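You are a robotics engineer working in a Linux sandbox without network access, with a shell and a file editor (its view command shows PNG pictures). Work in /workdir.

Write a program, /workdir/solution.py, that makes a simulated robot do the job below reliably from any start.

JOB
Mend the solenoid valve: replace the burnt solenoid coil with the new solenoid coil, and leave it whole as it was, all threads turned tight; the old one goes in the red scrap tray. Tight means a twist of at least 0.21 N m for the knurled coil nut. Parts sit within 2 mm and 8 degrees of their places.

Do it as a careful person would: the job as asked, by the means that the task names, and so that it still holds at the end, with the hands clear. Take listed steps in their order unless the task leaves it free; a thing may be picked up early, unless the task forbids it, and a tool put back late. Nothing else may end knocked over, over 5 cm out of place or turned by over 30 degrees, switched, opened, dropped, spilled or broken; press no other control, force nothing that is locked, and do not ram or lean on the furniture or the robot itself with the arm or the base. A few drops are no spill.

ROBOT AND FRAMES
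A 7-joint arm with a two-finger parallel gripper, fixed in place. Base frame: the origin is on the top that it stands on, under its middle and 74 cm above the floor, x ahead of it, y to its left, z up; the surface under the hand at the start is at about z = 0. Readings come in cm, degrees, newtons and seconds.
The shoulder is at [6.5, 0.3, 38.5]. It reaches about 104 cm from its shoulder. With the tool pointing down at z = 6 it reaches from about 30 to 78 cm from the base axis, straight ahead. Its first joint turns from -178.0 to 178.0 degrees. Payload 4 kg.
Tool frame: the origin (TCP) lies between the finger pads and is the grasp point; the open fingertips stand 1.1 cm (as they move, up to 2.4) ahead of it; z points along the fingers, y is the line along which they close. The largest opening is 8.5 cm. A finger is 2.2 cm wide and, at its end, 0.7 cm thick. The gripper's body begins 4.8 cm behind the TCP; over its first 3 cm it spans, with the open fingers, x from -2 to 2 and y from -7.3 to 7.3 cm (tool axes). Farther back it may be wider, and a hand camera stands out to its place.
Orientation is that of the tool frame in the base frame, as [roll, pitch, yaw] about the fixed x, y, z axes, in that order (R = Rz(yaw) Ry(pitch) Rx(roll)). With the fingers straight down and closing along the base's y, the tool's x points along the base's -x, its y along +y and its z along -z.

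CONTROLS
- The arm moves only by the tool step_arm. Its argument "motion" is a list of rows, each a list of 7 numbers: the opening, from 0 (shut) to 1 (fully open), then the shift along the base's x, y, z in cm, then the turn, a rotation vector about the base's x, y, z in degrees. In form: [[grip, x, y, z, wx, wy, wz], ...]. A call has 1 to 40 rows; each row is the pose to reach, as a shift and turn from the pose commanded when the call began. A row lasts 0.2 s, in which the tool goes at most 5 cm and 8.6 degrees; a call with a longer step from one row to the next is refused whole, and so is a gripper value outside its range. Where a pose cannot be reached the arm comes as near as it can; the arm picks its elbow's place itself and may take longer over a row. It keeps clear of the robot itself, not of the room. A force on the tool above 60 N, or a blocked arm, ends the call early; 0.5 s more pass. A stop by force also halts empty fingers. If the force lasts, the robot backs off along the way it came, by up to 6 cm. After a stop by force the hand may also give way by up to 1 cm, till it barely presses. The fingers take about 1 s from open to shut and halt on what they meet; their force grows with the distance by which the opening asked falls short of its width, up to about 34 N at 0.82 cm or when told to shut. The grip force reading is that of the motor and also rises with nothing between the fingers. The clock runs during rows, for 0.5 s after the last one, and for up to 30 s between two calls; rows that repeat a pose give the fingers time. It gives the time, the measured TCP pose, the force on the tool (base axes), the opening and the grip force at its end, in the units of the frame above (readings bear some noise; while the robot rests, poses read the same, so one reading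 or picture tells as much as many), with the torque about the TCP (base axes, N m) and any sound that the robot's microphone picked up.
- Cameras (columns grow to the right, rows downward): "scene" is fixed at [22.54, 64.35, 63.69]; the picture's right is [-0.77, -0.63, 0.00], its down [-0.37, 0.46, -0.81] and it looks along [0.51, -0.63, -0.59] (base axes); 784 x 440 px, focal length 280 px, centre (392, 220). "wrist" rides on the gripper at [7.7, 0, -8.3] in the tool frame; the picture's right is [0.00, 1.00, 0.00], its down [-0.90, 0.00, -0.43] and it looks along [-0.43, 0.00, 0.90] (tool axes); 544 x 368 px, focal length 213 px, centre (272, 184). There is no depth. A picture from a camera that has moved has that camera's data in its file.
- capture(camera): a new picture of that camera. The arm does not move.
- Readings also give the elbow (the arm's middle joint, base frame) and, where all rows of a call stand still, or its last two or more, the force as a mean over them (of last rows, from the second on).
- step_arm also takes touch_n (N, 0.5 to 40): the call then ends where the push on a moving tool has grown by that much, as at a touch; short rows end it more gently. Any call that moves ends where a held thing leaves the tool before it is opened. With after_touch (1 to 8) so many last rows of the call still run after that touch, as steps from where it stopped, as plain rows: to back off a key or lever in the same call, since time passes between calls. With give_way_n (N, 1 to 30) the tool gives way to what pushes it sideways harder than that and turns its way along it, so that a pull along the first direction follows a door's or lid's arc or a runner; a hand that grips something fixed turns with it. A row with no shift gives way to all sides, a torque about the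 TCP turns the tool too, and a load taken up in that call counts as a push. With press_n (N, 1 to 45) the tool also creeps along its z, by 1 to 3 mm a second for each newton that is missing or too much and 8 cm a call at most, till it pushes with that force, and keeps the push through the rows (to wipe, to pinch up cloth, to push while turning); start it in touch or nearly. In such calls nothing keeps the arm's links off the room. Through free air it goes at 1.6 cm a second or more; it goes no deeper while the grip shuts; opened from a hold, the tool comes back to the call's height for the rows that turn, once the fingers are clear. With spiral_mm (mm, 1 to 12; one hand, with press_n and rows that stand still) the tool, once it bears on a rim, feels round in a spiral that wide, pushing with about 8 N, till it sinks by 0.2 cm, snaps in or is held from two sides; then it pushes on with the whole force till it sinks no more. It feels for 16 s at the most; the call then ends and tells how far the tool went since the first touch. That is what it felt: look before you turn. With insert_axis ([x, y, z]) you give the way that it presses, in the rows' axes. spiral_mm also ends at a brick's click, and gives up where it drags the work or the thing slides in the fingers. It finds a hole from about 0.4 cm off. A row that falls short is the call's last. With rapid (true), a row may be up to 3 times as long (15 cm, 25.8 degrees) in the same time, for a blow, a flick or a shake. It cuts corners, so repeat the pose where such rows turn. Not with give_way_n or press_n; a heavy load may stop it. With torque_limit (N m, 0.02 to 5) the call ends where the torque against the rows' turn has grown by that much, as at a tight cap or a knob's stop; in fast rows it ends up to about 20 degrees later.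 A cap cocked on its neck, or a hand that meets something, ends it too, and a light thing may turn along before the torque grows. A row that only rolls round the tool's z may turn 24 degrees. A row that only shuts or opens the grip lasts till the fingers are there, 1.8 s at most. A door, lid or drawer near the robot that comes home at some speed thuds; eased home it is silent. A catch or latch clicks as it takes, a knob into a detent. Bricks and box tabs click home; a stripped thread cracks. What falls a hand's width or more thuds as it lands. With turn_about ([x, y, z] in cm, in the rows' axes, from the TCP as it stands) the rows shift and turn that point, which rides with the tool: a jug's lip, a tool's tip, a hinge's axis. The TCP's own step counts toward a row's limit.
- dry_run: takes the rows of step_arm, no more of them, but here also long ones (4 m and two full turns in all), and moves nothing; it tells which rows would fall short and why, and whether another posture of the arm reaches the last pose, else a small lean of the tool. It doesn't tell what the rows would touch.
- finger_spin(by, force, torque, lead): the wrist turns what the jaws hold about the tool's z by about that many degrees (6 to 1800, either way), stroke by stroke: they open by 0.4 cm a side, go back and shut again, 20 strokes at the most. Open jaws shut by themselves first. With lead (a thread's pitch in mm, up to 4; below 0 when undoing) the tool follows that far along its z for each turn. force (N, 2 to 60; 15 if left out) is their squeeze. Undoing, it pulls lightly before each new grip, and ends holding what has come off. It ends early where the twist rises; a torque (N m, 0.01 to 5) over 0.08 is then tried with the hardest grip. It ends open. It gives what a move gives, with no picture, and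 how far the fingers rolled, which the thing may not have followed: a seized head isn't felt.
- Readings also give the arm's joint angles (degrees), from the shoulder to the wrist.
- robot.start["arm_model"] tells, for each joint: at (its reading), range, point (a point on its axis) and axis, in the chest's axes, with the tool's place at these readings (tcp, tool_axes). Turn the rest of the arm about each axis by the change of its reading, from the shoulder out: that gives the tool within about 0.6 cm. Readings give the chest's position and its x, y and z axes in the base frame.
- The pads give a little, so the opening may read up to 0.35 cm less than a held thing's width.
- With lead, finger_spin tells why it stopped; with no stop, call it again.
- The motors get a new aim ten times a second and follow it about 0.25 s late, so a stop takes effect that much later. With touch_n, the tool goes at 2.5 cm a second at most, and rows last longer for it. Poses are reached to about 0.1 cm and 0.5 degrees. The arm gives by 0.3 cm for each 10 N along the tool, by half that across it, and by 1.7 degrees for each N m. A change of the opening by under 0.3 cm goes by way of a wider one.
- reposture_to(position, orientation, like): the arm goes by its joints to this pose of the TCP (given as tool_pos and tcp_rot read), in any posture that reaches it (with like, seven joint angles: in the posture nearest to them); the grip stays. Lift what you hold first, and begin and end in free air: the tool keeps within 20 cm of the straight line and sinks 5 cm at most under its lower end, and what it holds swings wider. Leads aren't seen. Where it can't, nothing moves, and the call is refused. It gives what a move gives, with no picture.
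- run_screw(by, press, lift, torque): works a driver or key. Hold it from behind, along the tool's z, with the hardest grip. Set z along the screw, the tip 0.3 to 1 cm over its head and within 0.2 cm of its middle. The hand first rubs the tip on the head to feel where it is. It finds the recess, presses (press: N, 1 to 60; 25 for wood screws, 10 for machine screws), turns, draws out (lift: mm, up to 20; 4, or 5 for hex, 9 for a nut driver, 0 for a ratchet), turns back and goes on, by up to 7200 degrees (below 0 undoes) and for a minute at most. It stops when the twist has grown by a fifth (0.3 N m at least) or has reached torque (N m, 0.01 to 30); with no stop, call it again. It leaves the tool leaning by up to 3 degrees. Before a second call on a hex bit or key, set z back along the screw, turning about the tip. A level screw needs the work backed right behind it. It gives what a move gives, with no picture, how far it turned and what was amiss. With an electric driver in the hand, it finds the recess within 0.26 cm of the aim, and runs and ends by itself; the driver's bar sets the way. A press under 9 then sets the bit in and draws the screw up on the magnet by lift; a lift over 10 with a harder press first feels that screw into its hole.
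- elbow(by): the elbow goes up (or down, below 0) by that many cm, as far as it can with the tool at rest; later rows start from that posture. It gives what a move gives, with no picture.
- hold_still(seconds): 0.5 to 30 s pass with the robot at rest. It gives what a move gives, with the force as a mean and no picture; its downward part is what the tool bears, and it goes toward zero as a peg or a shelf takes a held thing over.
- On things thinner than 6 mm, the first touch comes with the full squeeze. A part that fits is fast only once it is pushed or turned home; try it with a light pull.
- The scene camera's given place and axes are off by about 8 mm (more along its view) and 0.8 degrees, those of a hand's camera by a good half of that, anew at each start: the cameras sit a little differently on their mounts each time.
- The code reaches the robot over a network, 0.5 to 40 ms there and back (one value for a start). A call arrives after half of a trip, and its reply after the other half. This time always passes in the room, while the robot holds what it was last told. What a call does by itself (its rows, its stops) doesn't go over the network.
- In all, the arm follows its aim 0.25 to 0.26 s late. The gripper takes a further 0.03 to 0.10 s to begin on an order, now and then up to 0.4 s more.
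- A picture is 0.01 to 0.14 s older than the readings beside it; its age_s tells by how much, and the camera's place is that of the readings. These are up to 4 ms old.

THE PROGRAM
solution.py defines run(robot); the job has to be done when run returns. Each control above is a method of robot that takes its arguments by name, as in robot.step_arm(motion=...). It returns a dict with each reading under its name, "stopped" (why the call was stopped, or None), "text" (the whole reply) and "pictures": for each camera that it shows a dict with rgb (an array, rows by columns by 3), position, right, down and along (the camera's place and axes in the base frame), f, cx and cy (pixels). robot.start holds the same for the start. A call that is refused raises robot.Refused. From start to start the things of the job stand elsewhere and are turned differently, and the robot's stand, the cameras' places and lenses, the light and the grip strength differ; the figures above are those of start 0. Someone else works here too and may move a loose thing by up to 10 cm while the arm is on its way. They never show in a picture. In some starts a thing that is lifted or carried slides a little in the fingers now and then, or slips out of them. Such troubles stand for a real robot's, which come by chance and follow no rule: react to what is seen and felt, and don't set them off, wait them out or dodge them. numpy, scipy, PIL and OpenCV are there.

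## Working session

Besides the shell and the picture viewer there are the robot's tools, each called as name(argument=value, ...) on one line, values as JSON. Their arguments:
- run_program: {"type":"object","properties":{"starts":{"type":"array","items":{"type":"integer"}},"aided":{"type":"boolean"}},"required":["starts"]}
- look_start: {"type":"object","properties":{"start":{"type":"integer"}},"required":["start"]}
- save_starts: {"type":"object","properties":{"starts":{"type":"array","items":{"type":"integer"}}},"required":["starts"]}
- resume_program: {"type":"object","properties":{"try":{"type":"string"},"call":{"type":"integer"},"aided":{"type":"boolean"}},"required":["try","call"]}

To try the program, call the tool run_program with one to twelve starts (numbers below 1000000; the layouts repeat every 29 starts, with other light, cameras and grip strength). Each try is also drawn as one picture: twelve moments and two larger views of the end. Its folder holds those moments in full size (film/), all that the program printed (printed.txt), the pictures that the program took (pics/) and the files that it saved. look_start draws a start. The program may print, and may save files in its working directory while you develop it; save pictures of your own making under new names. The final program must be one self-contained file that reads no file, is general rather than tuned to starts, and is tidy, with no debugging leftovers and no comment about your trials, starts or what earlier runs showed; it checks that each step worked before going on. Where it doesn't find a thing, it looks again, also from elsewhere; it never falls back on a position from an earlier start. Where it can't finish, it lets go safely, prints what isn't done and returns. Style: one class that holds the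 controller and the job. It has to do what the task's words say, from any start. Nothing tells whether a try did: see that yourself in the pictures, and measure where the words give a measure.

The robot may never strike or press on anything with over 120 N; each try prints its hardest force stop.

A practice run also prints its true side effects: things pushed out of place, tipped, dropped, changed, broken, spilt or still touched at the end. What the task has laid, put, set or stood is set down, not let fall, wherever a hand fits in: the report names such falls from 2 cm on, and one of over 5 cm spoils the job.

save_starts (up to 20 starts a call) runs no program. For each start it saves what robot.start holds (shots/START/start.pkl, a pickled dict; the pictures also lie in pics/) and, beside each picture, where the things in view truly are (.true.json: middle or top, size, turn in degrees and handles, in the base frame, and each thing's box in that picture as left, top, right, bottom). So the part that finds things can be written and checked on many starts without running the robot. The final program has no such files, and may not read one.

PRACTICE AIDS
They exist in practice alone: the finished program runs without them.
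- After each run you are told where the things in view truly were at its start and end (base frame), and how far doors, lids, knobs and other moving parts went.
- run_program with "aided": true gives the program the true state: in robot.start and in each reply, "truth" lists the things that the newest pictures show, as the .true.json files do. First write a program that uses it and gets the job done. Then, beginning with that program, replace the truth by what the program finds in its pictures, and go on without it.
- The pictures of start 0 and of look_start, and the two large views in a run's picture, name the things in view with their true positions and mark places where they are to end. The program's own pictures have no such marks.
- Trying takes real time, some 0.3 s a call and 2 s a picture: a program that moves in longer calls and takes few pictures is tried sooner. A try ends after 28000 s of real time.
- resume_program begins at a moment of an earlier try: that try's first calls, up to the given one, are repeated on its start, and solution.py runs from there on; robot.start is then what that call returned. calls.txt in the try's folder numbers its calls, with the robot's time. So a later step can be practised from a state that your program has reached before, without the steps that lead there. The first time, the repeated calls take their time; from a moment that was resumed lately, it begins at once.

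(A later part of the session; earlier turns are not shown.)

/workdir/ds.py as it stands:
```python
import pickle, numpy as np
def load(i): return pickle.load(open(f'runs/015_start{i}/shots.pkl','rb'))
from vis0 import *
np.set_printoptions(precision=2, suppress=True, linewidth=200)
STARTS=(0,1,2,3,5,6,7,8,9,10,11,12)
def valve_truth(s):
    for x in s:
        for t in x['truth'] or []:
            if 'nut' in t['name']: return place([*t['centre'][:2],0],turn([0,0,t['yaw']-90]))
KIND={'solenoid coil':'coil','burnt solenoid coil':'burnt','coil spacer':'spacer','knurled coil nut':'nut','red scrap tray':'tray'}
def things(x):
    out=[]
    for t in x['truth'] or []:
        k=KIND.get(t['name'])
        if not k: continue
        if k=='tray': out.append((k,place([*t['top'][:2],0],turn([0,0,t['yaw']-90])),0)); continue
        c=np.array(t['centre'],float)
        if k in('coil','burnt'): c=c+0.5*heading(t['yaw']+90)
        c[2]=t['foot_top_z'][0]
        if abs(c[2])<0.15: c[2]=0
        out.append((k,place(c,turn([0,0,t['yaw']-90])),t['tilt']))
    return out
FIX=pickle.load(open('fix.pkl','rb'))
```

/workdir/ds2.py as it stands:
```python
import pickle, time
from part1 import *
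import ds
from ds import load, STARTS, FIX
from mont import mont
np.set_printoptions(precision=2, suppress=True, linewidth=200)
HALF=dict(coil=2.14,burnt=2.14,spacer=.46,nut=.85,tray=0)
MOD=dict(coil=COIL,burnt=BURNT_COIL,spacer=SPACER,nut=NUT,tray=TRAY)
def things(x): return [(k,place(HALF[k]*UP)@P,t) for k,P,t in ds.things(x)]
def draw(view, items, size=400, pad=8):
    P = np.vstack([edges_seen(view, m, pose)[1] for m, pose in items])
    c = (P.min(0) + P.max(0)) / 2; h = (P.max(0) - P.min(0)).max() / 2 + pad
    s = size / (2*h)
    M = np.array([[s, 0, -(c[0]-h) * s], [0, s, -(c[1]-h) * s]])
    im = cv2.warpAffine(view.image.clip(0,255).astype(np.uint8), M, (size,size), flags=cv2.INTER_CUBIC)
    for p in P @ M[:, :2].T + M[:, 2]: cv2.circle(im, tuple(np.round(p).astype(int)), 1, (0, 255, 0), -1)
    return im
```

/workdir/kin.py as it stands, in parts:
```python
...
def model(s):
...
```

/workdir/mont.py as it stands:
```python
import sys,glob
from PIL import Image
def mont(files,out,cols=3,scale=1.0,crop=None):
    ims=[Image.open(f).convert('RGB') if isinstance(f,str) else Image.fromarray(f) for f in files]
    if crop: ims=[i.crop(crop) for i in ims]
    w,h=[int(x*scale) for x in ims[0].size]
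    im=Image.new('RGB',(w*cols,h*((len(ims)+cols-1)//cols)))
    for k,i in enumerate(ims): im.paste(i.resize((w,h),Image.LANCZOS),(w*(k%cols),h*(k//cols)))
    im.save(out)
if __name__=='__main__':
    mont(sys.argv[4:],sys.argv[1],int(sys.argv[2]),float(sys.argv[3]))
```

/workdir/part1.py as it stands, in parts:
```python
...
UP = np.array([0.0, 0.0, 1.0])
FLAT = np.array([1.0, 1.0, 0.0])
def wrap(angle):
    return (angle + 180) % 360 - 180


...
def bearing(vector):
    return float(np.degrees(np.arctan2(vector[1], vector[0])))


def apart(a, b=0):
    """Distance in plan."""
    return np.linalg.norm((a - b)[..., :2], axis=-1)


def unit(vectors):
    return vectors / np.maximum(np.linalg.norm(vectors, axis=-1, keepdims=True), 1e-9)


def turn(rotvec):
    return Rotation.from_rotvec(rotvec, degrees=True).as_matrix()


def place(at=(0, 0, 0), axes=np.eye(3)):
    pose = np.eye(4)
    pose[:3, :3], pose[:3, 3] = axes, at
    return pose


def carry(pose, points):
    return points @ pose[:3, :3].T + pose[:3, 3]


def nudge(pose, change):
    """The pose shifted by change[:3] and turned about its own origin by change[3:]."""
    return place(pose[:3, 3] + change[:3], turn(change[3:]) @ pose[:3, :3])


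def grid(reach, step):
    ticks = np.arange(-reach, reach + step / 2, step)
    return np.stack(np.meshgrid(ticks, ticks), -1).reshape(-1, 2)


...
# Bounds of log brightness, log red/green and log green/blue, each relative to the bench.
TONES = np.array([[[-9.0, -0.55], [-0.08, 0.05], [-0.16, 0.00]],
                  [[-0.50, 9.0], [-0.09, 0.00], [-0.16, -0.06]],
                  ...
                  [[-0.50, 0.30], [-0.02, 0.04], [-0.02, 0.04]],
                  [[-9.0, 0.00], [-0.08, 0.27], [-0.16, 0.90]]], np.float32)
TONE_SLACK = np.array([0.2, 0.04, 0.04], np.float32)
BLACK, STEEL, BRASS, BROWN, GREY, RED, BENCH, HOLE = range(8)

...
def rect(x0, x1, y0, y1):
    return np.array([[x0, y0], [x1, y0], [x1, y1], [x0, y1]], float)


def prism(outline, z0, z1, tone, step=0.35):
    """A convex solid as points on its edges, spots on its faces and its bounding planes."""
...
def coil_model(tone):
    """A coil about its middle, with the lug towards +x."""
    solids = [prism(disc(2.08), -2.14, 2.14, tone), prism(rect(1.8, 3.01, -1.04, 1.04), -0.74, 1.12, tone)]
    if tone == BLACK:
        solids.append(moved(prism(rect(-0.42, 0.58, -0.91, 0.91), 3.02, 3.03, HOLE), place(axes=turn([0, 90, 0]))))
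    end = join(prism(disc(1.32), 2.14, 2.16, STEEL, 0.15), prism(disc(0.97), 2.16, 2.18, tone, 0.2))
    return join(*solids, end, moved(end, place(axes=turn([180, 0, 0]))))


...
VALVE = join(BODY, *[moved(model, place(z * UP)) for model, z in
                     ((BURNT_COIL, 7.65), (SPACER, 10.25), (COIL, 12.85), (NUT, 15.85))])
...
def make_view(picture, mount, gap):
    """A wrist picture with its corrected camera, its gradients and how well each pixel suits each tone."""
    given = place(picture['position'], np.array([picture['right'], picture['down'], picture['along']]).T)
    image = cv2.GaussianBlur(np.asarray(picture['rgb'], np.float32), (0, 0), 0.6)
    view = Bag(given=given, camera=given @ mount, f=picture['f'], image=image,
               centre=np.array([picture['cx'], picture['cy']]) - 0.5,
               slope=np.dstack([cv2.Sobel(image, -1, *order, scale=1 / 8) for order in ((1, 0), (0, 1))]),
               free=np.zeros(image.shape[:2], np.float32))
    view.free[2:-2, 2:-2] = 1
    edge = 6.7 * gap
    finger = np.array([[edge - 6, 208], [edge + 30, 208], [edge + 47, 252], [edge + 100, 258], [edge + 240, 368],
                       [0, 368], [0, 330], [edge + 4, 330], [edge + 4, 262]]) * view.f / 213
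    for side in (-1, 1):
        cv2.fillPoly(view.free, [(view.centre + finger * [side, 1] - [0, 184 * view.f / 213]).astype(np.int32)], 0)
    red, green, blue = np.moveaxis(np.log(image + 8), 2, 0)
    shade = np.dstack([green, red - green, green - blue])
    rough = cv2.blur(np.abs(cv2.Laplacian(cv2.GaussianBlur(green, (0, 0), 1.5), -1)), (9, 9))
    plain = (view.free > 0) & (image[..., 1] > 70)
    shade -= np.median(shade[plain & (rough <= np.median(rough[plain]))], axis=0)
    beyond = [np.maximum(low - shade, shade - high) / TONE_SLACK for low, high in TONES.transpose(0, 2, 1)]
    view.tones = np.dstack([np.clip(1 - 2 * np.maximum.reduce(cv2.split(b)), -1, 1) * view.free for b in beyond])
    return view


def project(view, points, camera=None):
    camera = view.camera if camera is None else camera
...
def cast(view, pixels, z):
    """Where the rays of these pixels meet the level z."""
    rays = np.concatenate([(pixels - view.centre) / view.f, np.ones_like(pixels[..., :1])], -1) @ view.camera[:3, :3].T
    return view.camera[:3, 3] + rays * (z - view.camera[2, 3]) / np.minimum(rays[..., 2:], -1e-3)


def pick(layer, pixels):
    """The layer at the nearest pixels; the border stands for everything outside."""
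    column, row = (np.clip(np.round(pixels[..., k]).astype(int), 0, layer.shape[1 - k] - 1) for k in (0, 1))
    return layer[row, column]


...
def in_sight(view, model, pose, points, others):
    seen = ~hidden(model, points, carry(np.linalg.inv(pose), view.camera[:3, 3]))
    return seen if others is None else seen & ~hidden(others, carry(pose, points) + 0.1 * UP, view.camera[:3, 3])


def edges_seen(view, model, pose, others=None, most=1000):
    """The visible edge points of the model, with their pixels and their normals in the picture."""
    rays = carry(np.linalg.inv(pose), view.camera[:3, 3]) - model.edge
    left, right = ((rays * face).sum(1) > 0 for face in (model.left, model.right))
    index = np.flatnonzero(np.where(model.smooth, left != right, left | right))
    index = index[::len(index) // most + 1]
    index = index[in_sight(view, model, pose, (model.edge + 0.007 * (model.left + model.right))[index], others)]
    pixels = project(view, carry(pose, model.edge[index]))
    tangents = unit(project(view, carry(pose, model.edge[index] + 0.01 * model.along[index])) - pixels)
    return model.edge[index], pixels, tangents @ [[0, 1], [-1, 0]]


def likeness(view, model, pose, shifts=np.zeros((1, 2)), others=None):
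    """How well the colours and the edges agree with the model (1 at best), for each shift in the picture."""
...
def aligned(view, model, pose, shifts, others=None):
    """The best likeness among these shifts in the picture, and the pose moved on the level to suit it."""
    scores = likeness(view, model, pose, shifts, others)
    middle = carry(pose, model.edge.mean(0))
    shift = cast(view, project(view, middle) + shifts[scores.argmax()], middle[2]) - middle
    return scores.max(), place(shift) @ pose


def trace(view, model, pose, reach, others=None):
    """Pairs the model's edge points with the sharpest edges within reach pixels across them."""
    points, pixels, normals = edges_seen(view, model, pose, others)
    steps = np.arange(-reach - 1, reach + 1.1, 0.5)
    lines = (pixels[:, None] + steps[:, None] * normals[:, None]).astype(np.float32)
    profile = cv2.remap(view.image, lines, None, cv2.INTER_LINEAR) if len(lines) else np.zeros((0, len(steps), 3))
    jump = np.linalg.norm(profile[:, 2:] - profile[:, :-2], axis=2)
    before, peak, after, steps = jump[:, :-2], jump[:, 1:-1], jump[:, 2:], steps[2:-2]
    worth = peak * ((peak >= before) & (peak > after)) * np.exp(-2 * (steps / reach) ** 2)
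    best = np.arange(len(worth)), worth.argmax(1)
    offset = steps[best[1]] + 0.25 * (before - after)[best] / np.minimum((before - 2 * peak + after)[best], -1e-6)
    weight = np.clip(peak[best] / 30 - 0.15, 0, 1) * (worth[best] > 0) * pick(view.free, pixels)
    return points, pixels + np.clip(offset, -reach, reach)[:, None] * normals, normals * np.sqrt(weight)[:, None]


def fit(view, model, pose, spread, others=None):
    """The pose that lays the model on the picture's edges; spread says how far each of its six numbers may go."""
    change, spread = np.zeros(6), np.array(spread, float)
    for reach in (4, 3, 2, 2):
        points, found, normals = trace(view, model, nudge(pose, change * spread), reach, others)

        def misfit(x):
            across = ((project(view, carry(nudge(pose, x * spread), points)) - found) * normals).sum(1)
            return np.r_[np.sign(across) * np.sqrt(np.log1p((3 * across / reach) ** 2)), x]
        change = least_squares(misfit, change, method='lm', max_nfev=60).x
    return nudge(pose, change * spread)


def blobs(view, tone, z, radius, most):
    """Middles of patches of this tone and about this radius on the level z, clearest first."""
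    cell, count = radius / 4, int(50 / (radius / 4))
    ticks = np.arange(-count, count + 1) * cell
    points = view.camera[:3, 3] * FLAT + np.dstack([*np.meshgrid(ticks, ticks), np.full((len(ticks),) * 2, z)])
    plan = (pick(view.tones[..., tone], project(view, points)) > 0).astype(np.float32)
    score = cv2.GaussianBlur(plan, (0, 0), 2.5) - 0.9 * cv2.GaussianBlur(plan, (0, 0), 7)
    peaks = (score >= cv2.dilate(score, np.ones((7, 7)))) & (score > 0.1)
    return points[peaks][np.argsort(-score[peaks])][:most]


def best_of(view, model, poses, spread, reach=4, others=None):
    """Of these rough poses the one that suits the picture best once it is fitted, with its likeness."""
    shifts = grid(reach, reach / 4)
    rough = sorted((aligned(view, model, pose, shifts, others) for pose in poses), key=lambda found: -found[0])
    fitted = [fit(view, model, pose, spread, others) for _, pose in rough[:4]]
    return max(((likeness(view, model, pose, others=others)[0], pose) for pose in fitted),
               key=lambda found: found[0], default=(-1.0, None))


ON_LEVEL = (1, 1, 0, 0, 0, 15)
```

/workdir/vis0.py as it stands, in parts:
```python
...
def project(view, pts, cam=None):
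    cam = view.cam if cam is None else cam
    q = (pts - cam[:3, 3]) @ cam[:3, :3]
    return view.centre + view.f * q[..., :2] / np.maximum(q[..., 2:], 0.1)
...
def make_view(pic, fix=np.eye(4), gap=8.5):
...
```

```bash
cd /workdir; cat > t2.py <<'E'
from ds2 import *
s=pickle.load(open(f'shots/0/start.pkl','rb')); print(s['pictures']['wrist']['rgb'][174,205:224:2], np.median(s['pictures']['wrist']['rgb'][20:100,200:400],axis=(0,1)))
for i in STARTS:
    o=[]
    for x in load(i):
        if x.get('tag') in('calib','parked','close','over','above'):
            v=make_view(x['pic'],FIX[i][0],x['gap'])
            for k,P,t in things(x):
                px=project(v,P[:3,3]+.9*UP)
                if k=='nut' and pick(v.free,px) and pick(v.tones,px)[BRASS]<0.5: o.append((x['tag'],pick(v.image,px).round()))
    print(i,o[:5])
E
python t2.py
```

```text
[[196 172 134]
 [248 238 198]
 [245 236 191]
 [243 232 181]
 [243 229 171]
 [243 225 160]
 [242 220 148]
 [245 222 147]
 [125  98  46]
 [ 92  70  50]] [198. 183. 150.]
0 []
1 [('parked', array([254., 251., 180.], dtype=float32)), ('over', array([30., 24., 20.], dtype=float32)), ('above', array([255., 244., 172.], dtype=float32))]
2 [('calib', array([255., 255., 224.], dtype=float32)), ('parked', array([254., 255., 205.], dtype=float32)), ('above', array([246., 245., 214.], dtype=float32)), ('close', array([250., 243., 206.], dtype=float32))]
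3 [('calib', array([235., 236., 193.], dtype=float32)), ('calib', array([251., 254., 211.], dtype=float32)), ('parked', array([246., 254., 220.], dtype=float32))]
5 [('parked', array([228., 206., 139.], dtype=float32)), ('above', array([224., 207., 148.], dtype=float32))]
6 [('parked', array([248., 233., 175.], dtype=float32)), ('above', array([252., 237., 178.], dtype=float32)), ('close', array([255., 242., 174.], dtype=float32))]
7 [('calib', array([255., 255., 195.], dtype=float32)), ('parked', array([255., 255., 202.], dtype=float32)), ('above', array([215., 205., 162.], dtype=float32)), ('close', array([250., 239., 188.], dtype=float32))]
8 [('close', array([255., 255., 204.], dtype=float32))]
9 [('parked', array([246., 224., 151.], dtype=float32))]
10 [('parked', array([255., 241., 176.], dtype=float32)), ('close', array([255., 236., 167.], dtype=float32))]
11 [('parked', array([41., 37., 35.], dtype=float32))]
12 [('above', array([255., 249., 177.], dtype=float32))]
```

```bash
cd /workdir; python - <<'E'
s=open('part1.py').read()
s=s.replace("""                  [[-9.0, 0.00], [-0.08, 0.27], [-0.16, 0.90]]], np.float32)""","""                  [[-9.0, 0.00], [-0.08, 0.27], [-0.16, 0.90]],
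                  [[0.24, 9.0], [-0.13, 0.05], [-0.05, 0.30]]], np.float32)""").replace("BENCH, HOLE = range(8)","BENCH, HOLE, GLARE = range(9)")
s=s.replace("""    return view


def project""","""    view.tones[..., BRASS] = view.tones[..., [BRASS, GLARE]].max(2)
    return view


def project""")
s=s.replace('''def blobs(''','''def calibrate(views, valve):
    """The camera's error on its mount and the valve's pose that suit all of these views."""
    spread, x = np.array([0.5, 0.5, 0.7, 0.5, 0.5, 0.5, 2, 2, 0, 0, 0, 5]), np.zeros(12)
    for reach in (4, 4, 3, 2, 2):
        pairs = []
        for view in views:
            view.camera = view.given @ nudge(np.eye(4), (x * spread)[:6])
            pose = nudge(valve, (x * spread)[6:])
            if not x.any():
                pose = best_of(view, VALVE, [aligned(view, VALVE, pose, grid(24, 2))[1]], (1, 1, 1, 0, 0, 5))[1]
            pairs.append((view, *trace(view, VALVE, pose, reach)))

        def misfit(y):
            mount, pose = nudge(np.eye(4), (y * spread)[:6]), nudge(valve, (y * spread)[6:])
            across = np.concatenate([((project(view, carry(pose, points), view.given @ mount) - found) * normals).sum(1)
                                     for view, points, found, normals in pairs])
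            return np.r_[softened(across, reach / 3 if x.any() else 5), y]
        x = least_squares(misfit, x, method='lm', max_nfev=200).x
    return nudge(np.eye(4), (x * spread)[:6]), nudge(valve, (x * spread)[6:])


def blobs(''')
s=s.replace("np.r_[np.sign(across) * np.sqrt(np.log1p((3 * across / reach) ** 2)), x]","np.r_[softened(across, reach / 3), x]")
s=s.replace('''def fit(''','''def softened(errors, scale):
    return np.sign(errors) * np.sqrt(np.log1p((errors / scale) ** 2))


def fit(''')
open('part1.py','w').write(s)
E
cat > t3.py <<'E'
from ds2 import *
for i in STARTS:
    s=load(i); t=time.time()
    v=make_view(s[3]['pic'],np.eye(4),8.5)
    sc,P=max((best_of(v,VALVE,[place(p*FLAT,turn(a*UP)) for a in range(0,360,15)],ON_LEVEL) for p in blobs(v,BRASS,16.3,1.5,3)),key=lambda f:f[0])
    for sel in ((3,4,5,6,7,8),(3,5,7)):
        V=[make_view(s[k]['pic'],np.eye(4),8.5) for k in sel]
        m,Q=calibrate(V,P)
        hp=np.array([0,3.5,10.5]); 
        print(i,round(sc,2),(Q-FIX[i][1])[:2,3],round(wrap(bearing(Q[:3,0])-bearing(FIX[i][1][:3,0])),2),carry(m,hp)-carry(FIX[i][0],hp),np.array([likeness(v,VALVE,Q)[0] for v in V]),round(time.time()-t,1))
E
OMP_NUM_THREADS=1 python t3.py
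cat > t4.py <<'E'
from ds2 import *
import collections
TONE=dict(coil=BLACK,burnt=BROWN,spacer=STEEL,nut=BRASS,tray=RED); RAD=dict(coil=2.4,burnt=2.4,spacer=2.1,nut=1.5,tray=6.5)
def poses(k,p):
    p=p*FLAT; out=[]
    ys=range(0,360,20) if k in('coil','burnt') else range(0,180,15) if k=='tray' else [0]
    out+=[place(p+HALF[k]*UP,turn(a*UP)) for a in ys]
    return out
R=collections.defaultdict(list); bad=[]; fal=[]
for i in STARTS:
    for j,x in enumerate(load(i)):
        if x.get('tag') not in('survey','over','above','close','parked','tray','end','placed') or x['gap']<4.5: continue
        v=make_view(x['pic'],FIX[i][0],x['gap']); T=things(x)
        for k in ('coil','spacer','nut','tray'):
            F=[best_of(v,MOD[k],poses(k,p),ON_LEVEL,6) for p in blobs(v,TONE[k],max(HALF[k],1),RAD[k],5)]
            for sc,P in F:
                if min([apart(Q[:3,3],P[:3,3]) for kk,Q,t in T if kk==k and Q[2,3]<3]+[99])>2 and apart(P[:3,3],FIX[i][1][:3,3])<40: R[k,'false'].append(sc); fal.append((sc,k,i,j,P))
            for kk,Q,t in T:
                if kk!=k or Q[2,3]>HALF[k]+.1 or t>2 or pick(v.free,project(v,carry(Q,MOD[k].edge))).mean()<.97: continue
                e=min([(apart(Q[:3,3],P[:3,3]),sc,wrap(bearing(P[:3,0])-bearing(Q[:3,0]))) for sc,P in F]+[(99,-1,0)])
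                R[k,'true'].append(e)
                if e[0]>.3 or e[1]<.5 or (k=='coil' and abs(e[2])>4): bad.append((k,i,j,x['tag'],np.array(e)))
for k,a in R.items(): print(k,len(a),np.percentile(np.abs(a) if k[1]=='true' else a,[5,50,95,100],axis=0).T.round(2).tolist())
print(len(bad)); [print(*b) for b in bad[:40]]
fal.sort(key=lambda f:-f[0]); print([(round(float(f[0]),2),)+f[1:4] for f in fal[:12]])
mont([draw(make_view(load(i)[j]['pic'],FIX[i][0],8),[(MOD[k],P)],300) for sc,k,i,j,P in fal[:12]],'v/a.png',6,.8)
E
time OMP_NUM_THREADS=1 python t4.py
```

```text
0 0.89 [-0.    0.01] 0.01 [-0.   -0.   -0.01] [0.89 0.97 0.89 0.94 0.88 0.94] 1.8
0 0.89 [-0.   -0.01] -0.47 [-0.01  0.   -0.03] [0.88 0.88 0.9 ] 2.1
1 0.81 [0. 0.] 0.06 [ 0.    0.   -0.01] [0.82 0.96 0.85 0.85 0.91 0.94] 1.6
1 0.81 [ 0.   -0.02] 0.28 [-0.01  0.01  0.01] [0.81 0.84 0.92] 1.9
2 0.83 [ 0. -0.] -0.09 [-0.01 -0.01  0.  ] [0.88 1.   0.92 0.88 0.92 0.98] 1.6
2 0.83 [ 0.01 -0.01] 0.21 [-0.01 -0.02 -0.02] [0.87 0.92 0.89] 1.9
3 0.76 [0. 0.] -0.14 [-0.   -0.01 -0.01] [0.84 0.97 0.88 0.78 0.88 0.97] 1.6
3 0.76 [-0.  0.] 0.26 [0.01 0.   0.02] [0.84 0.84 0.87] 2.0
5 0.88 [-0.  0.] 0.08 [ 0.   -0.   -0.01] [0.82 0.92 0.86 0.86 0.86 0.89] 1.6
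5 0.88 [ 0.02 -0.01] -0.28 [-0.01 -0.01 -0.02] [0.83 0.86 0.88] 1.9
6 0.81 [ 0. -0.] 0.13 [ 0.   -0.   -0.01] [0.86 0.96 0.88 0.91 0.94 0.93] 1.6
6 0.81 [-0.   -0.02] -0.0 [-0.01 -0.   -0.01] [0.87 0.89 0.94] 2.0
7 0.9 [-0. -0.] -0.15 [-0.   -0.01 -0.  ] [0.88 0.93 0.86 0.88 0.92 0.98] 1.6
7 0.9 [-0.01 -0.  ] 0.16 [ 0.01 -0.02 -0.04] [0.86 0.87 0.92] 1.9
8 0.8 [ 0.01 -0.01] -0.07 [-0.01 -0.    0.  ] [0.81 0.91 0.79 0.83 0.86 0.9 ] 1.6
8 0.8 [ 0.01 -0.02] -0.02 [-0.   -0.01 -0.03] [0.82 0.79 0.86] 1.9
9 0.82 [0.   0.01] -0.05 [-0.01 -0.   -0.01] [0.84 0.95 0.82 0.88 0.92 0.92] 1.5
9 0.82 [-0.    0.01] -0.11 [0.   0.02 0.  ] [0.83 0.82 0.93] 1.9
10 0.78 [-0.  0.] -0.01 [-0.   -0.01  0.01] [0.82 0.92 0.84 0.91 0.9  0.91] 1.6
10 0.78 [-0.  0.] -0.64 [-0.01 -0.03 -0.02] [0.82 0.84 0.9 ] 2.0
11 0.88 [-0.  0.] -0.06 [ 0.   -0.01  0.  ] [0.88 0.97 0.86 0.85 0.93 0.92] 1.6
11 0.88 [-0.  0.] -0.07 [0.01 0.01 0.01] [0.89 0.86 0.92] 1.9
12 0.81 [-0.  0.] -0.02 [-0.   -0.01 -0.02] [0.85 0.97 0.84 0.88 0.91 0.93] 1.6
12 0.81 [ 0.01 -0.  ] -0.1 [0.01 0.01 0.  ] [0.86 0.87 0.91] 2.0
('coil', 'false') 533 [0.01, 0.22, 0.48, 0.66]
('coil', 'true') 122 [[0.03, 0.08, 9.35, 53.18], [0.27, 1.04, 1.11, 1.14], [0.14, 3.31, 176.39, 179.62]]
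('spacer', 'false') 751 [0.05, 0.31, 0.54, 0.69]
('nut', 'false') 566 [-0.08, 0.15, 0.7, 0.86]
('tray', 'false') 99 [-0.04, 0.2, 0.63, 0.7]
('tray', 'true') 57 [[0.07, 1.81, 3.68, 99.0], [0.39, 0.65, 1.15, 1.16], [0.1, 90.51, 179.97, 180.0]]
('nut', 'true') 116 [[0.02, 0.07, 0.12, 0.16], [0.83, 0.89, 0.95, 0.97], [32.37, 134.92, 176.48, 178.83]]
('spacer', 'true') 44 [[0.01, 0.07, 22.66, 27.39], [0.39, 1.11, 1.14, 1.17], [0.27, 44.66, 179.11, 179.19]]
102
coil 0 1 survey [  8.18   0.24 -12.71]
coil 0 2 survey [ 18.31   0.28 165.74]
coil 0 3 over [ 19.8    0.27 167.88]
coil 0 19 parked [  0.06   1.09 175.71]
tray 0 32 over [  0.86   0.67 179.95]
coil 1 13 parked [  0.06   1.06 -27.49]
coil 1 19 parked [   0.09    1.06 -174.22]
tray 1 32 over [  1.83   0.62 179.96]
tray 1 41 over [   1.82    0.67 -179.93]
coil 1 42 above [  0.08   0.97 148.3 ]
spacer 1 42 above [23.69  0.54 44.89]
coil 2 1 survey [ 0.25  0.85 -8.72]
coil 2 13 parked [  0.08   1.06 -60.2 ]
coil 2 25 parked [  0.04   1.06 165.95]
tray 2 32 over [ 1.83  0.63 -0.51]
coil 2 34 close [  0.09   1.04 172.68]
coil 2 34 close [ 0.08  1.08 65.41]
coil 3 1 survey [ 53.18   0.23 170.34]
coil 3 13 parked [   0.01    1.01 -135.41]
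coil 3 19 parked [   0.09    1.1  -178.33]
tray 3 32 over [2.24 0.52 0.39]
coil 3 33 above [   0.05    1.   -171.72]
coil 3 34 close [  0.04   1.07 175.38]
tray 3 41 over [3.71 0.38 0.3 ]
coil 5 2 survey [ 0.15  0.96 38.77]
coil 5 3 over [ 0.97  0.33 58.55]
coil 5 19 parked [  0.07   1.08 167.41]
coil 5 32 over [ 0.92  0.29 35.17]
tray 5 32 over [  2.05   0.54 179.82]
coil 5 33 above [  0.71   0.47 173.9 ]
coil 5 34 close [  0.78   0.36 168.49]
tray 5 40 placed [   2.76    0.43 -173.94]
tray 5 41 over [   1.75    0.53 -179.55]
coil 5 42 above [  0.12   0.96 167.31]
tray 5 50 over [   2.04    0.54 -179.65]
coil 5 52 close [   0.09    1.08 -176.39]
tray 6 1 survey [  3.66   0.46 -89.06]
coil 6 3 over [   0.12    1.   -161.09]
coil 6 19 parked [  0.03   1.1  175.37]
tray 6 32 over [   2.12    0.6  -179.82]
[(0.86, 'nut', 8, 2), (0.86, 'nut', 0, 1), (0.85, 'nut', 9, 1), (0.84, 'nut', 7, 2), (0.81, 'nut', 12, 2), (0.8, 'nut', 11, 1), (0.8, 'nut', 5, 2), (0.79, 'nut', 10, 1), (0.77, 'nut', 2, 1), (0.76, 'nut', 1, 1), (0.76, 'nut', 0, 2), (0.75, 'nut', 5, 1)]
real	3m4.968s
user	3m4.642s
sys	0m0.264s
```

View /workdir/v/a.png

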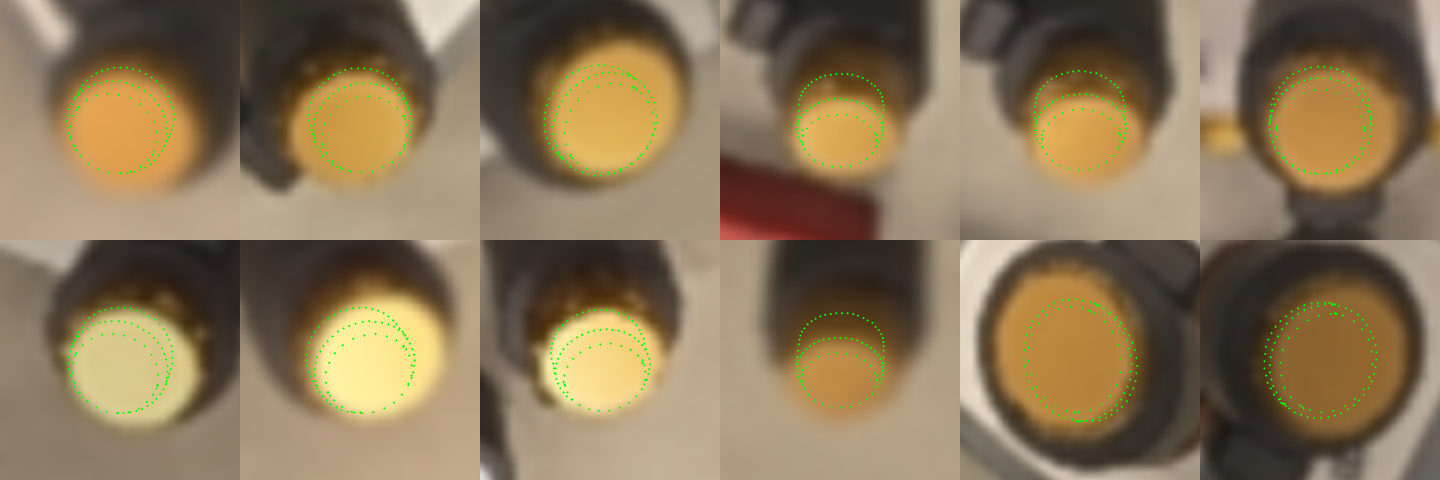

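```bash
cd /workdir; cat > t5.py <<'E'
from ds2 import *
ims=[]
for k,i,j in (('coil',0,1),('coil',0,3),('coil',3,1),('coil',5,3),('coil',5,33),('coil',5,34),('spacer',1,42),('coil',2,1)):
    x=load(i)[j]; v=make_view(x['pic'],FIX[i][0],x['gap'])
    Q=[Q for kk,Q,t in things(x) if kk==k and Q[2,3]<3]
    Q=min(Q,key=lambda Q:likeness(v,MOD[k],Q)[0]); print(likeness(v,MOD[k],Q))
    ims.append(draw(v,[(MOD[k],Q)],300,15))
mont(ims,'v/a.png',4)
E
python t5.py
```

```text
[1.]
[1.05]
[1.09]
[0.9]
[0.94]
[0.98]
[1.14]
[0.81]
```

View /workdir/v/a.png

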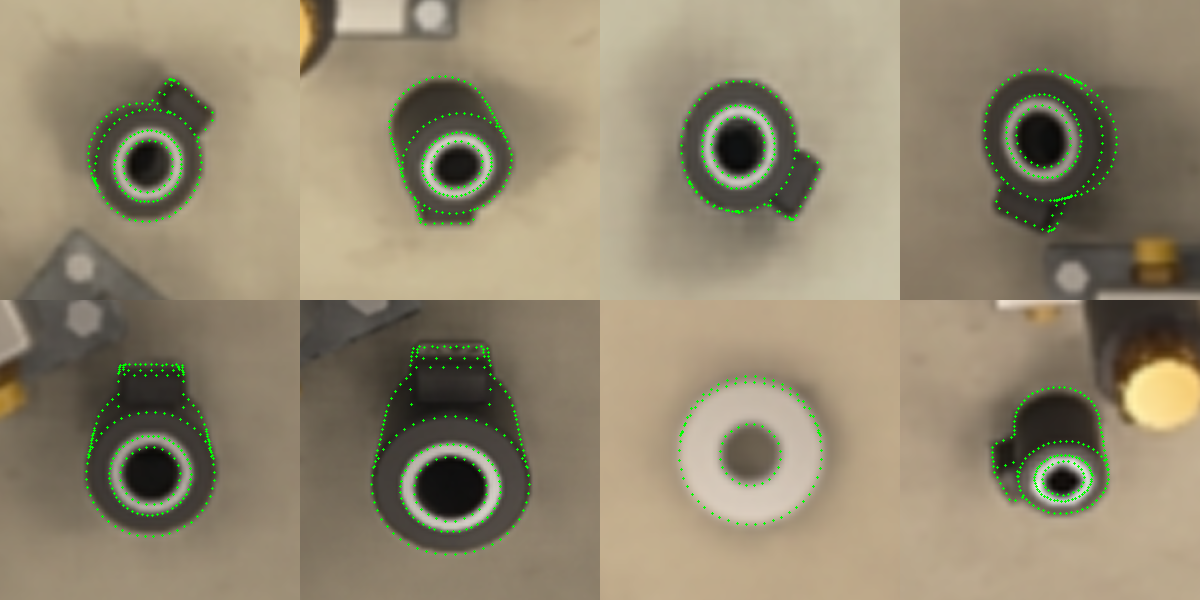

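```bash
cd /workdir; python - <<'E'
s=open('part1.py').read()
s=s.replace("[[-9.0, -0.55], [-0.08, 0.05], [-0.16, 0.00]]","[[-9.0, -0.55], [-0.08, 0.05], [-0.16, -0.025]]")
a=s.index('def edges_seen'); b=s.index('def trace')
s=s[:a]+'''def edges_seen(view, model, pose, others=None):
    """The visible edge points of the model, with their pixels and their normals in the picture."""
    rays = carry(np.linalg.inv(pose), view.camera[:3, 3]) - model.edge
    left, right = ((rays * face).sum(1) > 0 for face in (model.left, model.right))
    index = np.flatnonzero(np.where(model.smooth, left != right, left | right))
    index = index[in_sight(view, model, pose, (model.edge + 0.007 * (model.left + model.right))[index], others)]
    pixels = project(view, carry(pose, model.edge[index]))
    tangents = unit(project(view, carry(pose, model.edge[index] + 0.01 * model.along[index])) - pixels)
    return model.edge[index], pixels, tangents @ [[0, 1], [-1, 0]]


def likeness(view, model, pose, others=None, shifts=np.zeros((1, 2))):
    """How the picture's colours and edges agree with the model, at the best of these shifts in the picture.

    quality is about 1 for a true match; evidence also grows with how much of the picture is explained.
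    """
    rays = unit(carry(np.linalg.inv(pose), view.camera[:3, 3]) - model.spot)
    size = (rays * model.area).sum(1)
    index = np.flatnonzero(size > 0)
    stride = len(index) // 900 + 1
    index = index[::stride]
    index = index[in_sight(view, model, pose, model.spot[index] + 0.005 * unit(model.area[index]), others)]
    tone, size = model.tone[index], size[index] * stride
    weight = size / np.sqrt(np.bincount(tone, size))[tone]
    suits = pick(view.tones, project(view, carry(pose, model.spot[index])) + shifts[:, None], tone)
    _, pixels, normals = edges_seen(view, model, pose, others)
    pixels = pixels + shifts[:, None]
    slope = pick(view.slope, pixels)
    across = np.linalg.norm(slope[..., :3] * normals[:, :1] + slope[..., 3:] * normals[:, 1:], axis=2)
    along = np.linalg.norm(slope[..., :3] * normals[:, 1:] - slope[..., 3:] * normals[:, :1], axis=2)
    crisp, free = (across - along) / (across + along + 5), pick(view.free, pixels)
    quality = 0.4 * suits @ weight / max(weight.sum(), 1e-9) + (crisp * free).sum(1) / max(len(normals), 1)
    evidence = 4 * suits @ size + ((crisp - 0.2) * free).sum(1)
    best, middle = quality.argmax(), carry(pose, model.edge.mean(0))
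    shift = cast(view, project(view, middle) + shifts[best], middle[2]) - middle if len(shifts) > 1 else 0 * UP
    return Bag(quality=quality[best], evidence=evidence[best], pose=place(shift) @ pose)


'''+s[b:]
s=s.replace("def pick(layer, pixels):","def pick(layer, pixels, *channel):").replace("return layer[row, column]","return layer[(row, column, *channel)]")
a=s.index('def best_of'); b=s.index('ON_LEVEL')
s=s[:a]+'''def best_of(view, model, poses, spread, others=None, reach=2):
    """Of these rough poses the match that explains the picture best once it is fitted."""
    rough = sorted((likeness(view, model, pose, others, grid(reach, reach / 2)) for pose in poses),
                   key=lambda match: -match.evidence)
    return max((likeness(view, model, fit(view, model, match.pose, spread, others), others) for match in rough[:4]),
               key=lambda match: match.evidence)


def centred(view, model, pose, reach, others=None):
    """The best match within reach (cm) of this pose, on its level."""
    pixels = reach * view.f / np.linalg.norm(pose[:3, 3] - view.camera[:3, 3])
    pose = likeness(view, model, pose, others, grid(pixels, pixels / 6)).pose
    return likeness(view, model, pose, others, grid(pixels / 6, pixels / 18))


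def spun(pose, step):
    return [nudge(pose, np.r_[0, 0, 0, 0, 0, angle]) for angle in range(0, 360, step)]


'''+s[b:]
s=s.replace("pose = best_of(view, VALVE, [aligned(view, VALVE, pose, grid(24, 2))[1]], (1, 1, 1, 0, 0, 5))[1]","pose = fit(view, VALVE, centred(view, VALVE, pose, 2).pose, (1, 1, 1, 0, 0, 5))")
s=s.replace("prism(rect(-0.42, 0.58, -0.91, 0.91), 3.02, 3.03, HOLE)","prism(rect(-0.42, 0.58, -0.91, 0.91), 3.02, 3.03, LABEL)")
s=s.replace("""                  [[0.24, 9.0]""","""                  [[-0.80, 9.0], [-0.09, 0.04], [-0.16, 0.04]],
                  [[0.24, 9.0]""").replace("HOLE, GLARE = range(9)","HOLE, LABEL, GLARE = range(10)")
open('part1.py','w').write(s)
s=open('t4.py').read()
a=s.index('def poses'); b=s.index('R=coll')
s=s[:a]+'''def search(v,k):
    m=MOD[k]
    C=[centred(v,m,place(p*FLAT+HALF[k]*UP,turn(a*UP)),RAD[k]*.6) for p in blobs(v,TONE[k],max(HALF[k],1),RAD[k],20 if k!='tray' else 3) for a in (range(0,180,15) if k=='tray' else [0])]
    C.sort(key=lambda c:-c.quality)
    F=[best_of(v,m,spun(c.pose,15) if k=='coil' else [c.pose],ON_LEVEL) for c in C[:4]]
    return [(f.quality,f.pose) for f in F]
'''+s[b:]
s=s.replace("F=[best_of(v,MOD[k],poses(k,p),ON_LEVEL,6) for p in blobs(v,TONE[k],max(HALF[k],1),RAD[k],5)]","F=search(v,k)")
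s=s.replace("for k in ('coil','spacer','nut','tray'):","for k in ('coil','spacer','nut','tray')[:4 if j%3==2 else 3 if j>10 else 1]:").replace("[(apart(Q[:3,3],P[:3,3]),sc,","[(apart(Q[:3,3],P[:3,3]),sc,").replace("e=min([(apart","e=[(apart").replace("+[(99,-1,0)])","+[(99,-1,0)]; e=min(e,key=lambda e:(e[0]>2,-e[1]))")
s=s.replace("for i in STARTS:","for i in STARTS[int(__import__('sys').argv[1])::2]:").replace("'v/a.png'","'v/%s.png'%'ab'[int(__import__('sys').argv[1])]")
open('t4.py','w').write(s)
E
export OMP_NUM_THREADS=1; time (python t4.py 0 > v/0.txt & python t4.py 1 > v/1.txt; wait); cat v/0.txt v/1.txt; python -c "
from mont import mont
mont(['v/a.png','v/b.png'],'v/c.png',1)"
```

```text
('coil', 'false') 182 [0.01, 0.2, 0.48, 0.62]
('coil', 'true') 62 [[0.03, 0.08, 0.16, 0.23], [0.9, 1.02, 1.08, 1.11], [0.04, 0.45, 21.63, 167.53]]
('spacer', 'false') 242 [0.09, 0.4, 0.58, 0.78]
('nut', 'false') 167 [-0.02, 0.16, 0.62, 0.85]
('tray', 'false') 3 [0.17, 0.19, 0.21, 0.21]
('nut', 'true') 46 [[0.05, 0.09, 0.14, 0.16], [0.83, 0.89, 0.94, 0.96], [44.26, 127.37, 164.62, 166.2]]
('spacer', 'true') 22 [[0.05, 0.08, 0.14, 0.17], [0.86, 1.12, 1.15, 1.17], [0.99, 44.1, 179.94, 179.98]]
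('tray', 'true') 18 [[0.01, 0.08, 14.95, 99.0], [0.95, 1.0, 1.14, 1.15], [0.02, 179.8, 179.97, 179.99]]
6
coil 2 1 survey [ 0.23  0.8  79.88]
coil 2 25 parked [  0.04   1.02 161.68]
coil 5 34 close [   0.05    1.02 -167.53]
coil 7 1 survey [ 0.13  1.04 -6.91]
tray 7 2 survey [99 -1  0]
coil 9 1 survey [  0.09   0.93 -22.41]
[(0.85, 'nut', 7, 2), (0.79, 'nut', 5, 2), (0.78, 'spacer', 7, 59), (0.75, 'nut', 0, 2), (0.72, 'nut', 2, 2), (0.71, 'spacer', 11, 59), (0.71, 'spacer', 5, 32), (0.69, 'spacer', 5, 50), (0.69, 'nut', 11, 2), (0.68, 'spacer', 5, 41), (0.67, 'nut', 11, 2), (0.65, 'nut', 0, 2)]
('coil', 'false') 233 [0.03, 0.2, 0.54, 0.65]
('nut', 'false') 234 [0.01, 0.18, 0.68, 0.84]
('coil', 'true') 60 [[0.02, 0.06, 0.12, 0.14], [0.9, 1.01, 1.08, 1.1], [0.03, 0.44, 3.3, 34.68]]
('spacer', 'false') 311 [0.07, 0.4, 0.6, 0.84]
('nut', 'true') 70 [[0.02, 0.06, 0.11, 0.14], [0.83, 0.89, 0.95, 0.99], [31.72, 142.1, 178.72, 179.16]]
('spacer', 'true') 22 [[0.01, 0.05, 0.08, 0.09], [0.96, 1.11, 1.14, 1.17], [0.55, 45.5, 136.51, 138.47]]
('tray', 'true') 21 [[0.07, 0.13, 1.94, 1.98], [0.59, 0.98, 1.03, 1.04], [0.02, 0.31, 179.98, 179.99]]
('tray', 'false') 1 [0.41, 0.41, 0.41, 0.41]
6
coil 1 13 parked [ 0.06  1.02 16.96]
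tray 3 32 over [1.94 0.59 0.4 ]
tray 3 41 over [1.98 0.61 0.42]
tray 8 50 over [  0.37   0.79 177.61]
tray 8 59 over [1.9  0.53 0.43]
coil 12 13 parked [  0.14   1.02 -34.68]
[(0.84, 'nut', 8, 2), (0.84, 'spacer', 8, 33), (0.8, 'nut', 12, 2), (0.8, 'spacer', 12, 42), (0.78, 'spacer', 8, 2), (0.74, 'nut', 10, 49), (0.74, 'nut', 10, 58), (0.74, 'nut', 8, 58), (0.74, 'spacer', 12, 59), (0.73, 'nut', 8, 50), (0.72, 'nut', 8, 59), (0.72, 'nut', 10, 40)]
real	1m27.417s
user	2m34.529s
sys	0m0.611s
```

View /workdir/v/c.png

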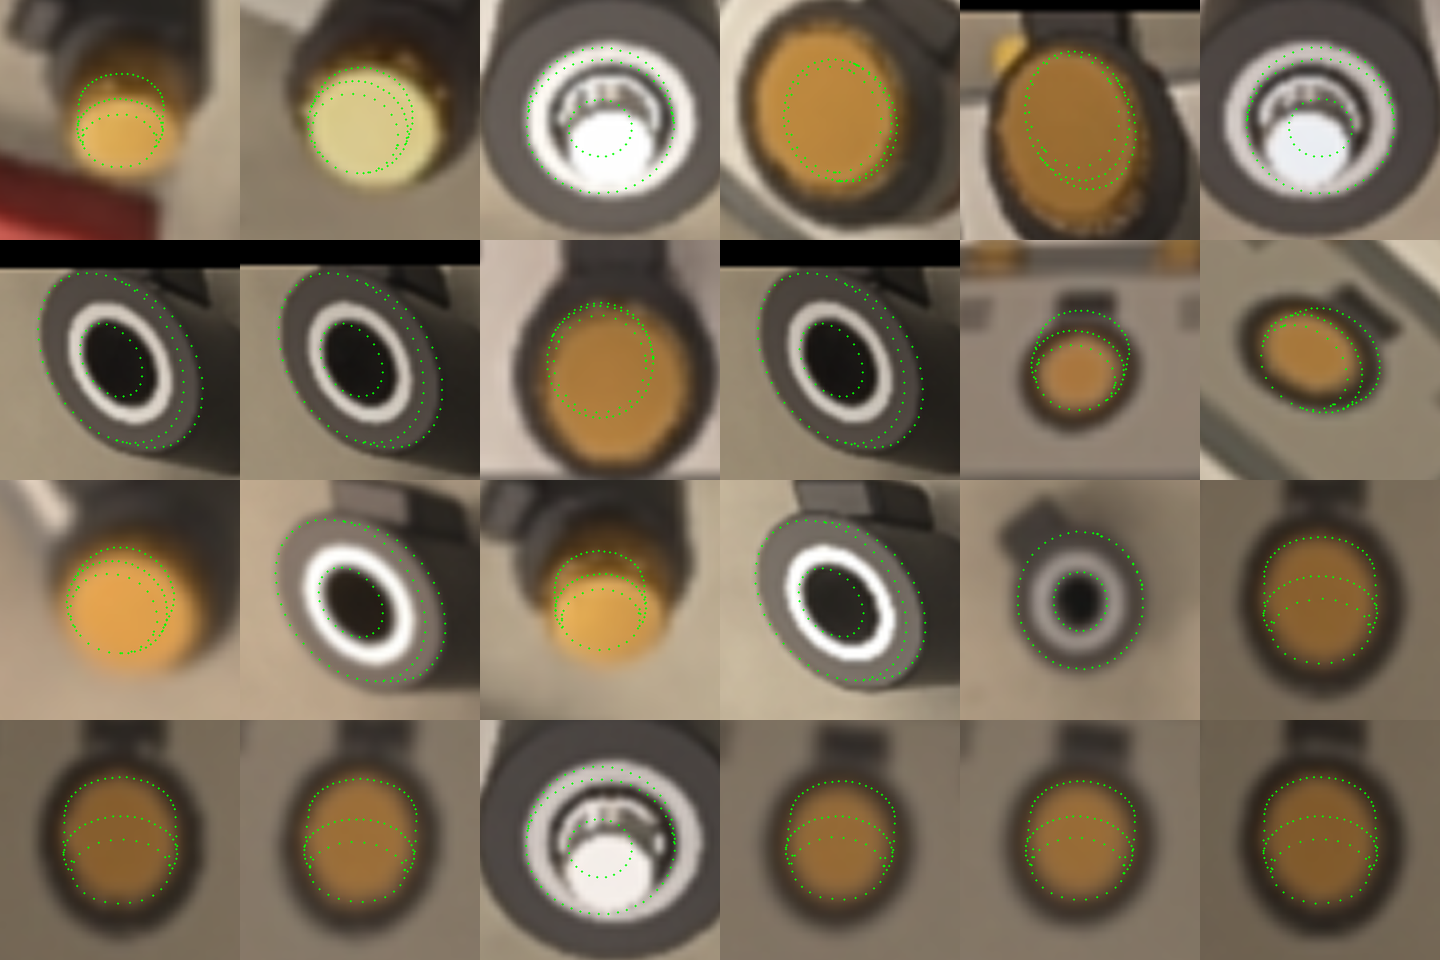

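```bash
cd /workdir; cat > t6.py <<'E'
from ds2 import *
import collections
R=collections.defaultdict(list); rng=np.random.default_rng(0); worst=[]
for i in STARTS:
    for j,x in enumerate(load(i)):
        if x.get('tag') not in('up','carry','over','low') or not 2<x['gap']<4.5: continue
        v=make_view(x['pic'],FIX[i][0],x['gap']); T=[t for t in things(x) if np.linalg.norm(t[1][:3,3]-x['p'])<5]
        if not T or x['R'][2,2]>-.999: continue
        k,Q,tilt=min(T,key=lambda t:np.linalg.norm(t[1][:3,3]-x['p']))
        P0=nudge(Q,rng.normal(size=6)*[.15,.1,.2,1.5,1.5,3])
        P=centred(v,MOD[k],P0,.6).pose
        P=fit(v,MOD[k],P,(.3,.3,.3,3,3,8)); q=likeness(v,MOD[k],P).quality
        e=x['R'].T@(P[:3,3]-Q[:3,3]); tl=np.degrees(np.arccos(P[2,2]))
        R[k].append([*e,tl,tilt,wrap(bearing(P[:3,0])-bearing(Q[:3,0])),q]); worst.append((np.linalg.norm(e[:2]),k,i,j,P,v,e,tl,tilt))
for k,a in R.items():
    a=np.array(a); print(k,len(a),'mean',a.mean(0),'std',a.std(0),'max',np.abs(a).max(0),'minq',a[:,-1].min())
worst.sort(key=lambda w:-w[0])
for w in worst[:8]: print(w[1:4],w[6],round(w[7],1),w[8])
mont([draw(w[5],[(MOD[w[1]],w[4])],300) for w in worst[:8]],'v/a.png',4)
E
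python t6.py
```

```text
nut 46 mean [-0.03  0.    0.    1.13  0.15 -0.23  0.47] std [0.08 0.06 0.08 0.59 0.36 3.02 0.03] max [0.16 0.12 0.17 2.9  1.   9.7  0.53] minq 0.39666035562398116
coil 81 mean [-0.01 -0.02 -0.03  0.53  0.3   0.03  0.79] std [0.06 0.05 0.05 0.42 0.6  1.36 0.08] max [0.21 0.16 0.23 2.23 3.   5.78 0.97] minq 0.636148754522154
spacer 57 mean [-0.04 -0.01 -0.04  0.64  0.21 -0.41  0.67] std [0.05 0.06 0.05 0.39 0.41 3.22 0.04] max [0.19 0.12 0.19 2.22 1.   9.38 0.8 ] minq 0.5605958585528246
burnt 20 mean [ 0.02  0.01 -0.07  0.41  0.45 -0.14  0.71] std [0.05 0.06 0.04 0.24 0.5  1.68 0.06] max [0.12 0.1  0.14 0.94 1.   7.24 0.78] minq 0.5631017774662375
('coil', 6, 54) [-0.21 -0.13  0.18] 1.5 0
('coil', 2, 17) [ 0.16  0.16 -0.1 ] 1.8 0
('spacer', 9, 23) [-0.19  0.06  0.05] 1.5 0
('nut', 7, 11) [-0.16 -0.05  0.07] 0.3 0
('nut', 0, 12) [-0.15  0.08  0.1 ] 0.9 0
('spacer', 7, 47) [-0.16 -0.01  0.05] 1.0 1
('nut', 5, 10) [-0.16 -0.03  0.05] 1.0 1
('coil', 1, 36) [-0.16  0.03  0.01] 0.5 0
```

View /workdir/v/a.png

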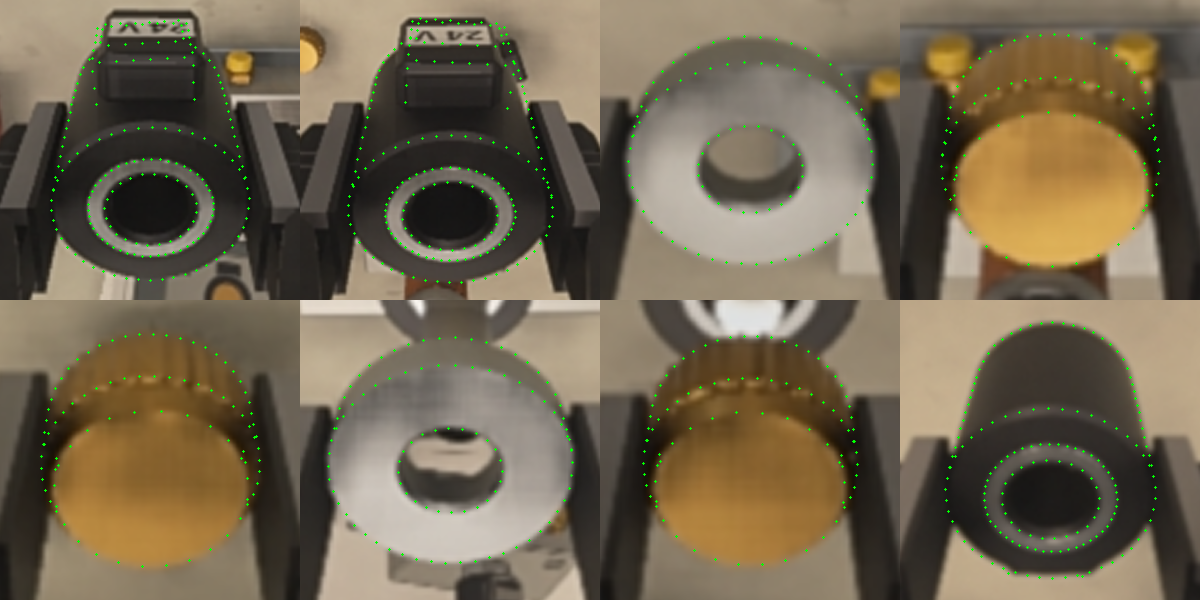

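```bash
cd /workdir; cat > t7.py <<'E'
from ds2 import *
import itertools
def hand_boxes(gap):
    tip, half = np.interp(gap, [0, 3, 4.2, 6.4, 8.5], [2.4, 2.35, 2.2, 1.8, 1.1]), gap / 2
    finger = [[(-1.1, 1.1), (half, half + 0.75), (tip - 3.8, tip)],
              [(-0.8, 0.8), (half + 0.7, half + 1.5), (tip - 3.8, tip - 1.8)],
              [(-1.4, 1.4), (half + 0.3, half + 2.0), (tip - 5.2, tip - 3.4)],
              [(-2.0, 2.0), (min(half+.3, 1.5+half/3), half + 3.1), (-7.8, tip - 5.0)]]
    return np.array(finger + [[x, (-y[1], -y[0]), z] for x, y, z in finger] + [[(-2, 2), (-3.8, 3.8), (-7.8, -4.8)]])
ims=[]
for i,j in ((6,4),(6,14),(6,16),(6,10),(10,4),(10,16),(3,10),(3,13),(0,-1)):
    x=load(i)[j]; v=make_view(x['pic'],FIX[i][0],x['gap']); im=x['pic']['rgb'].copy(); im=(255*(im/255.)**.6).astype(np.uint8)
    for b in hand_boxes(x['gap']):
        c=np.array(list(itertools.product(*b))); px=project(v,carry(place(x['p'],x['R']),c))
        cv2.polylines(im,[cv2.convexHull(px.astype(np.int32))],True,(0,255,0))
    ims.append(im[170:])
mont(ims,'v/a.png',3)
E
python t7.py
```

```text
(no output)
```

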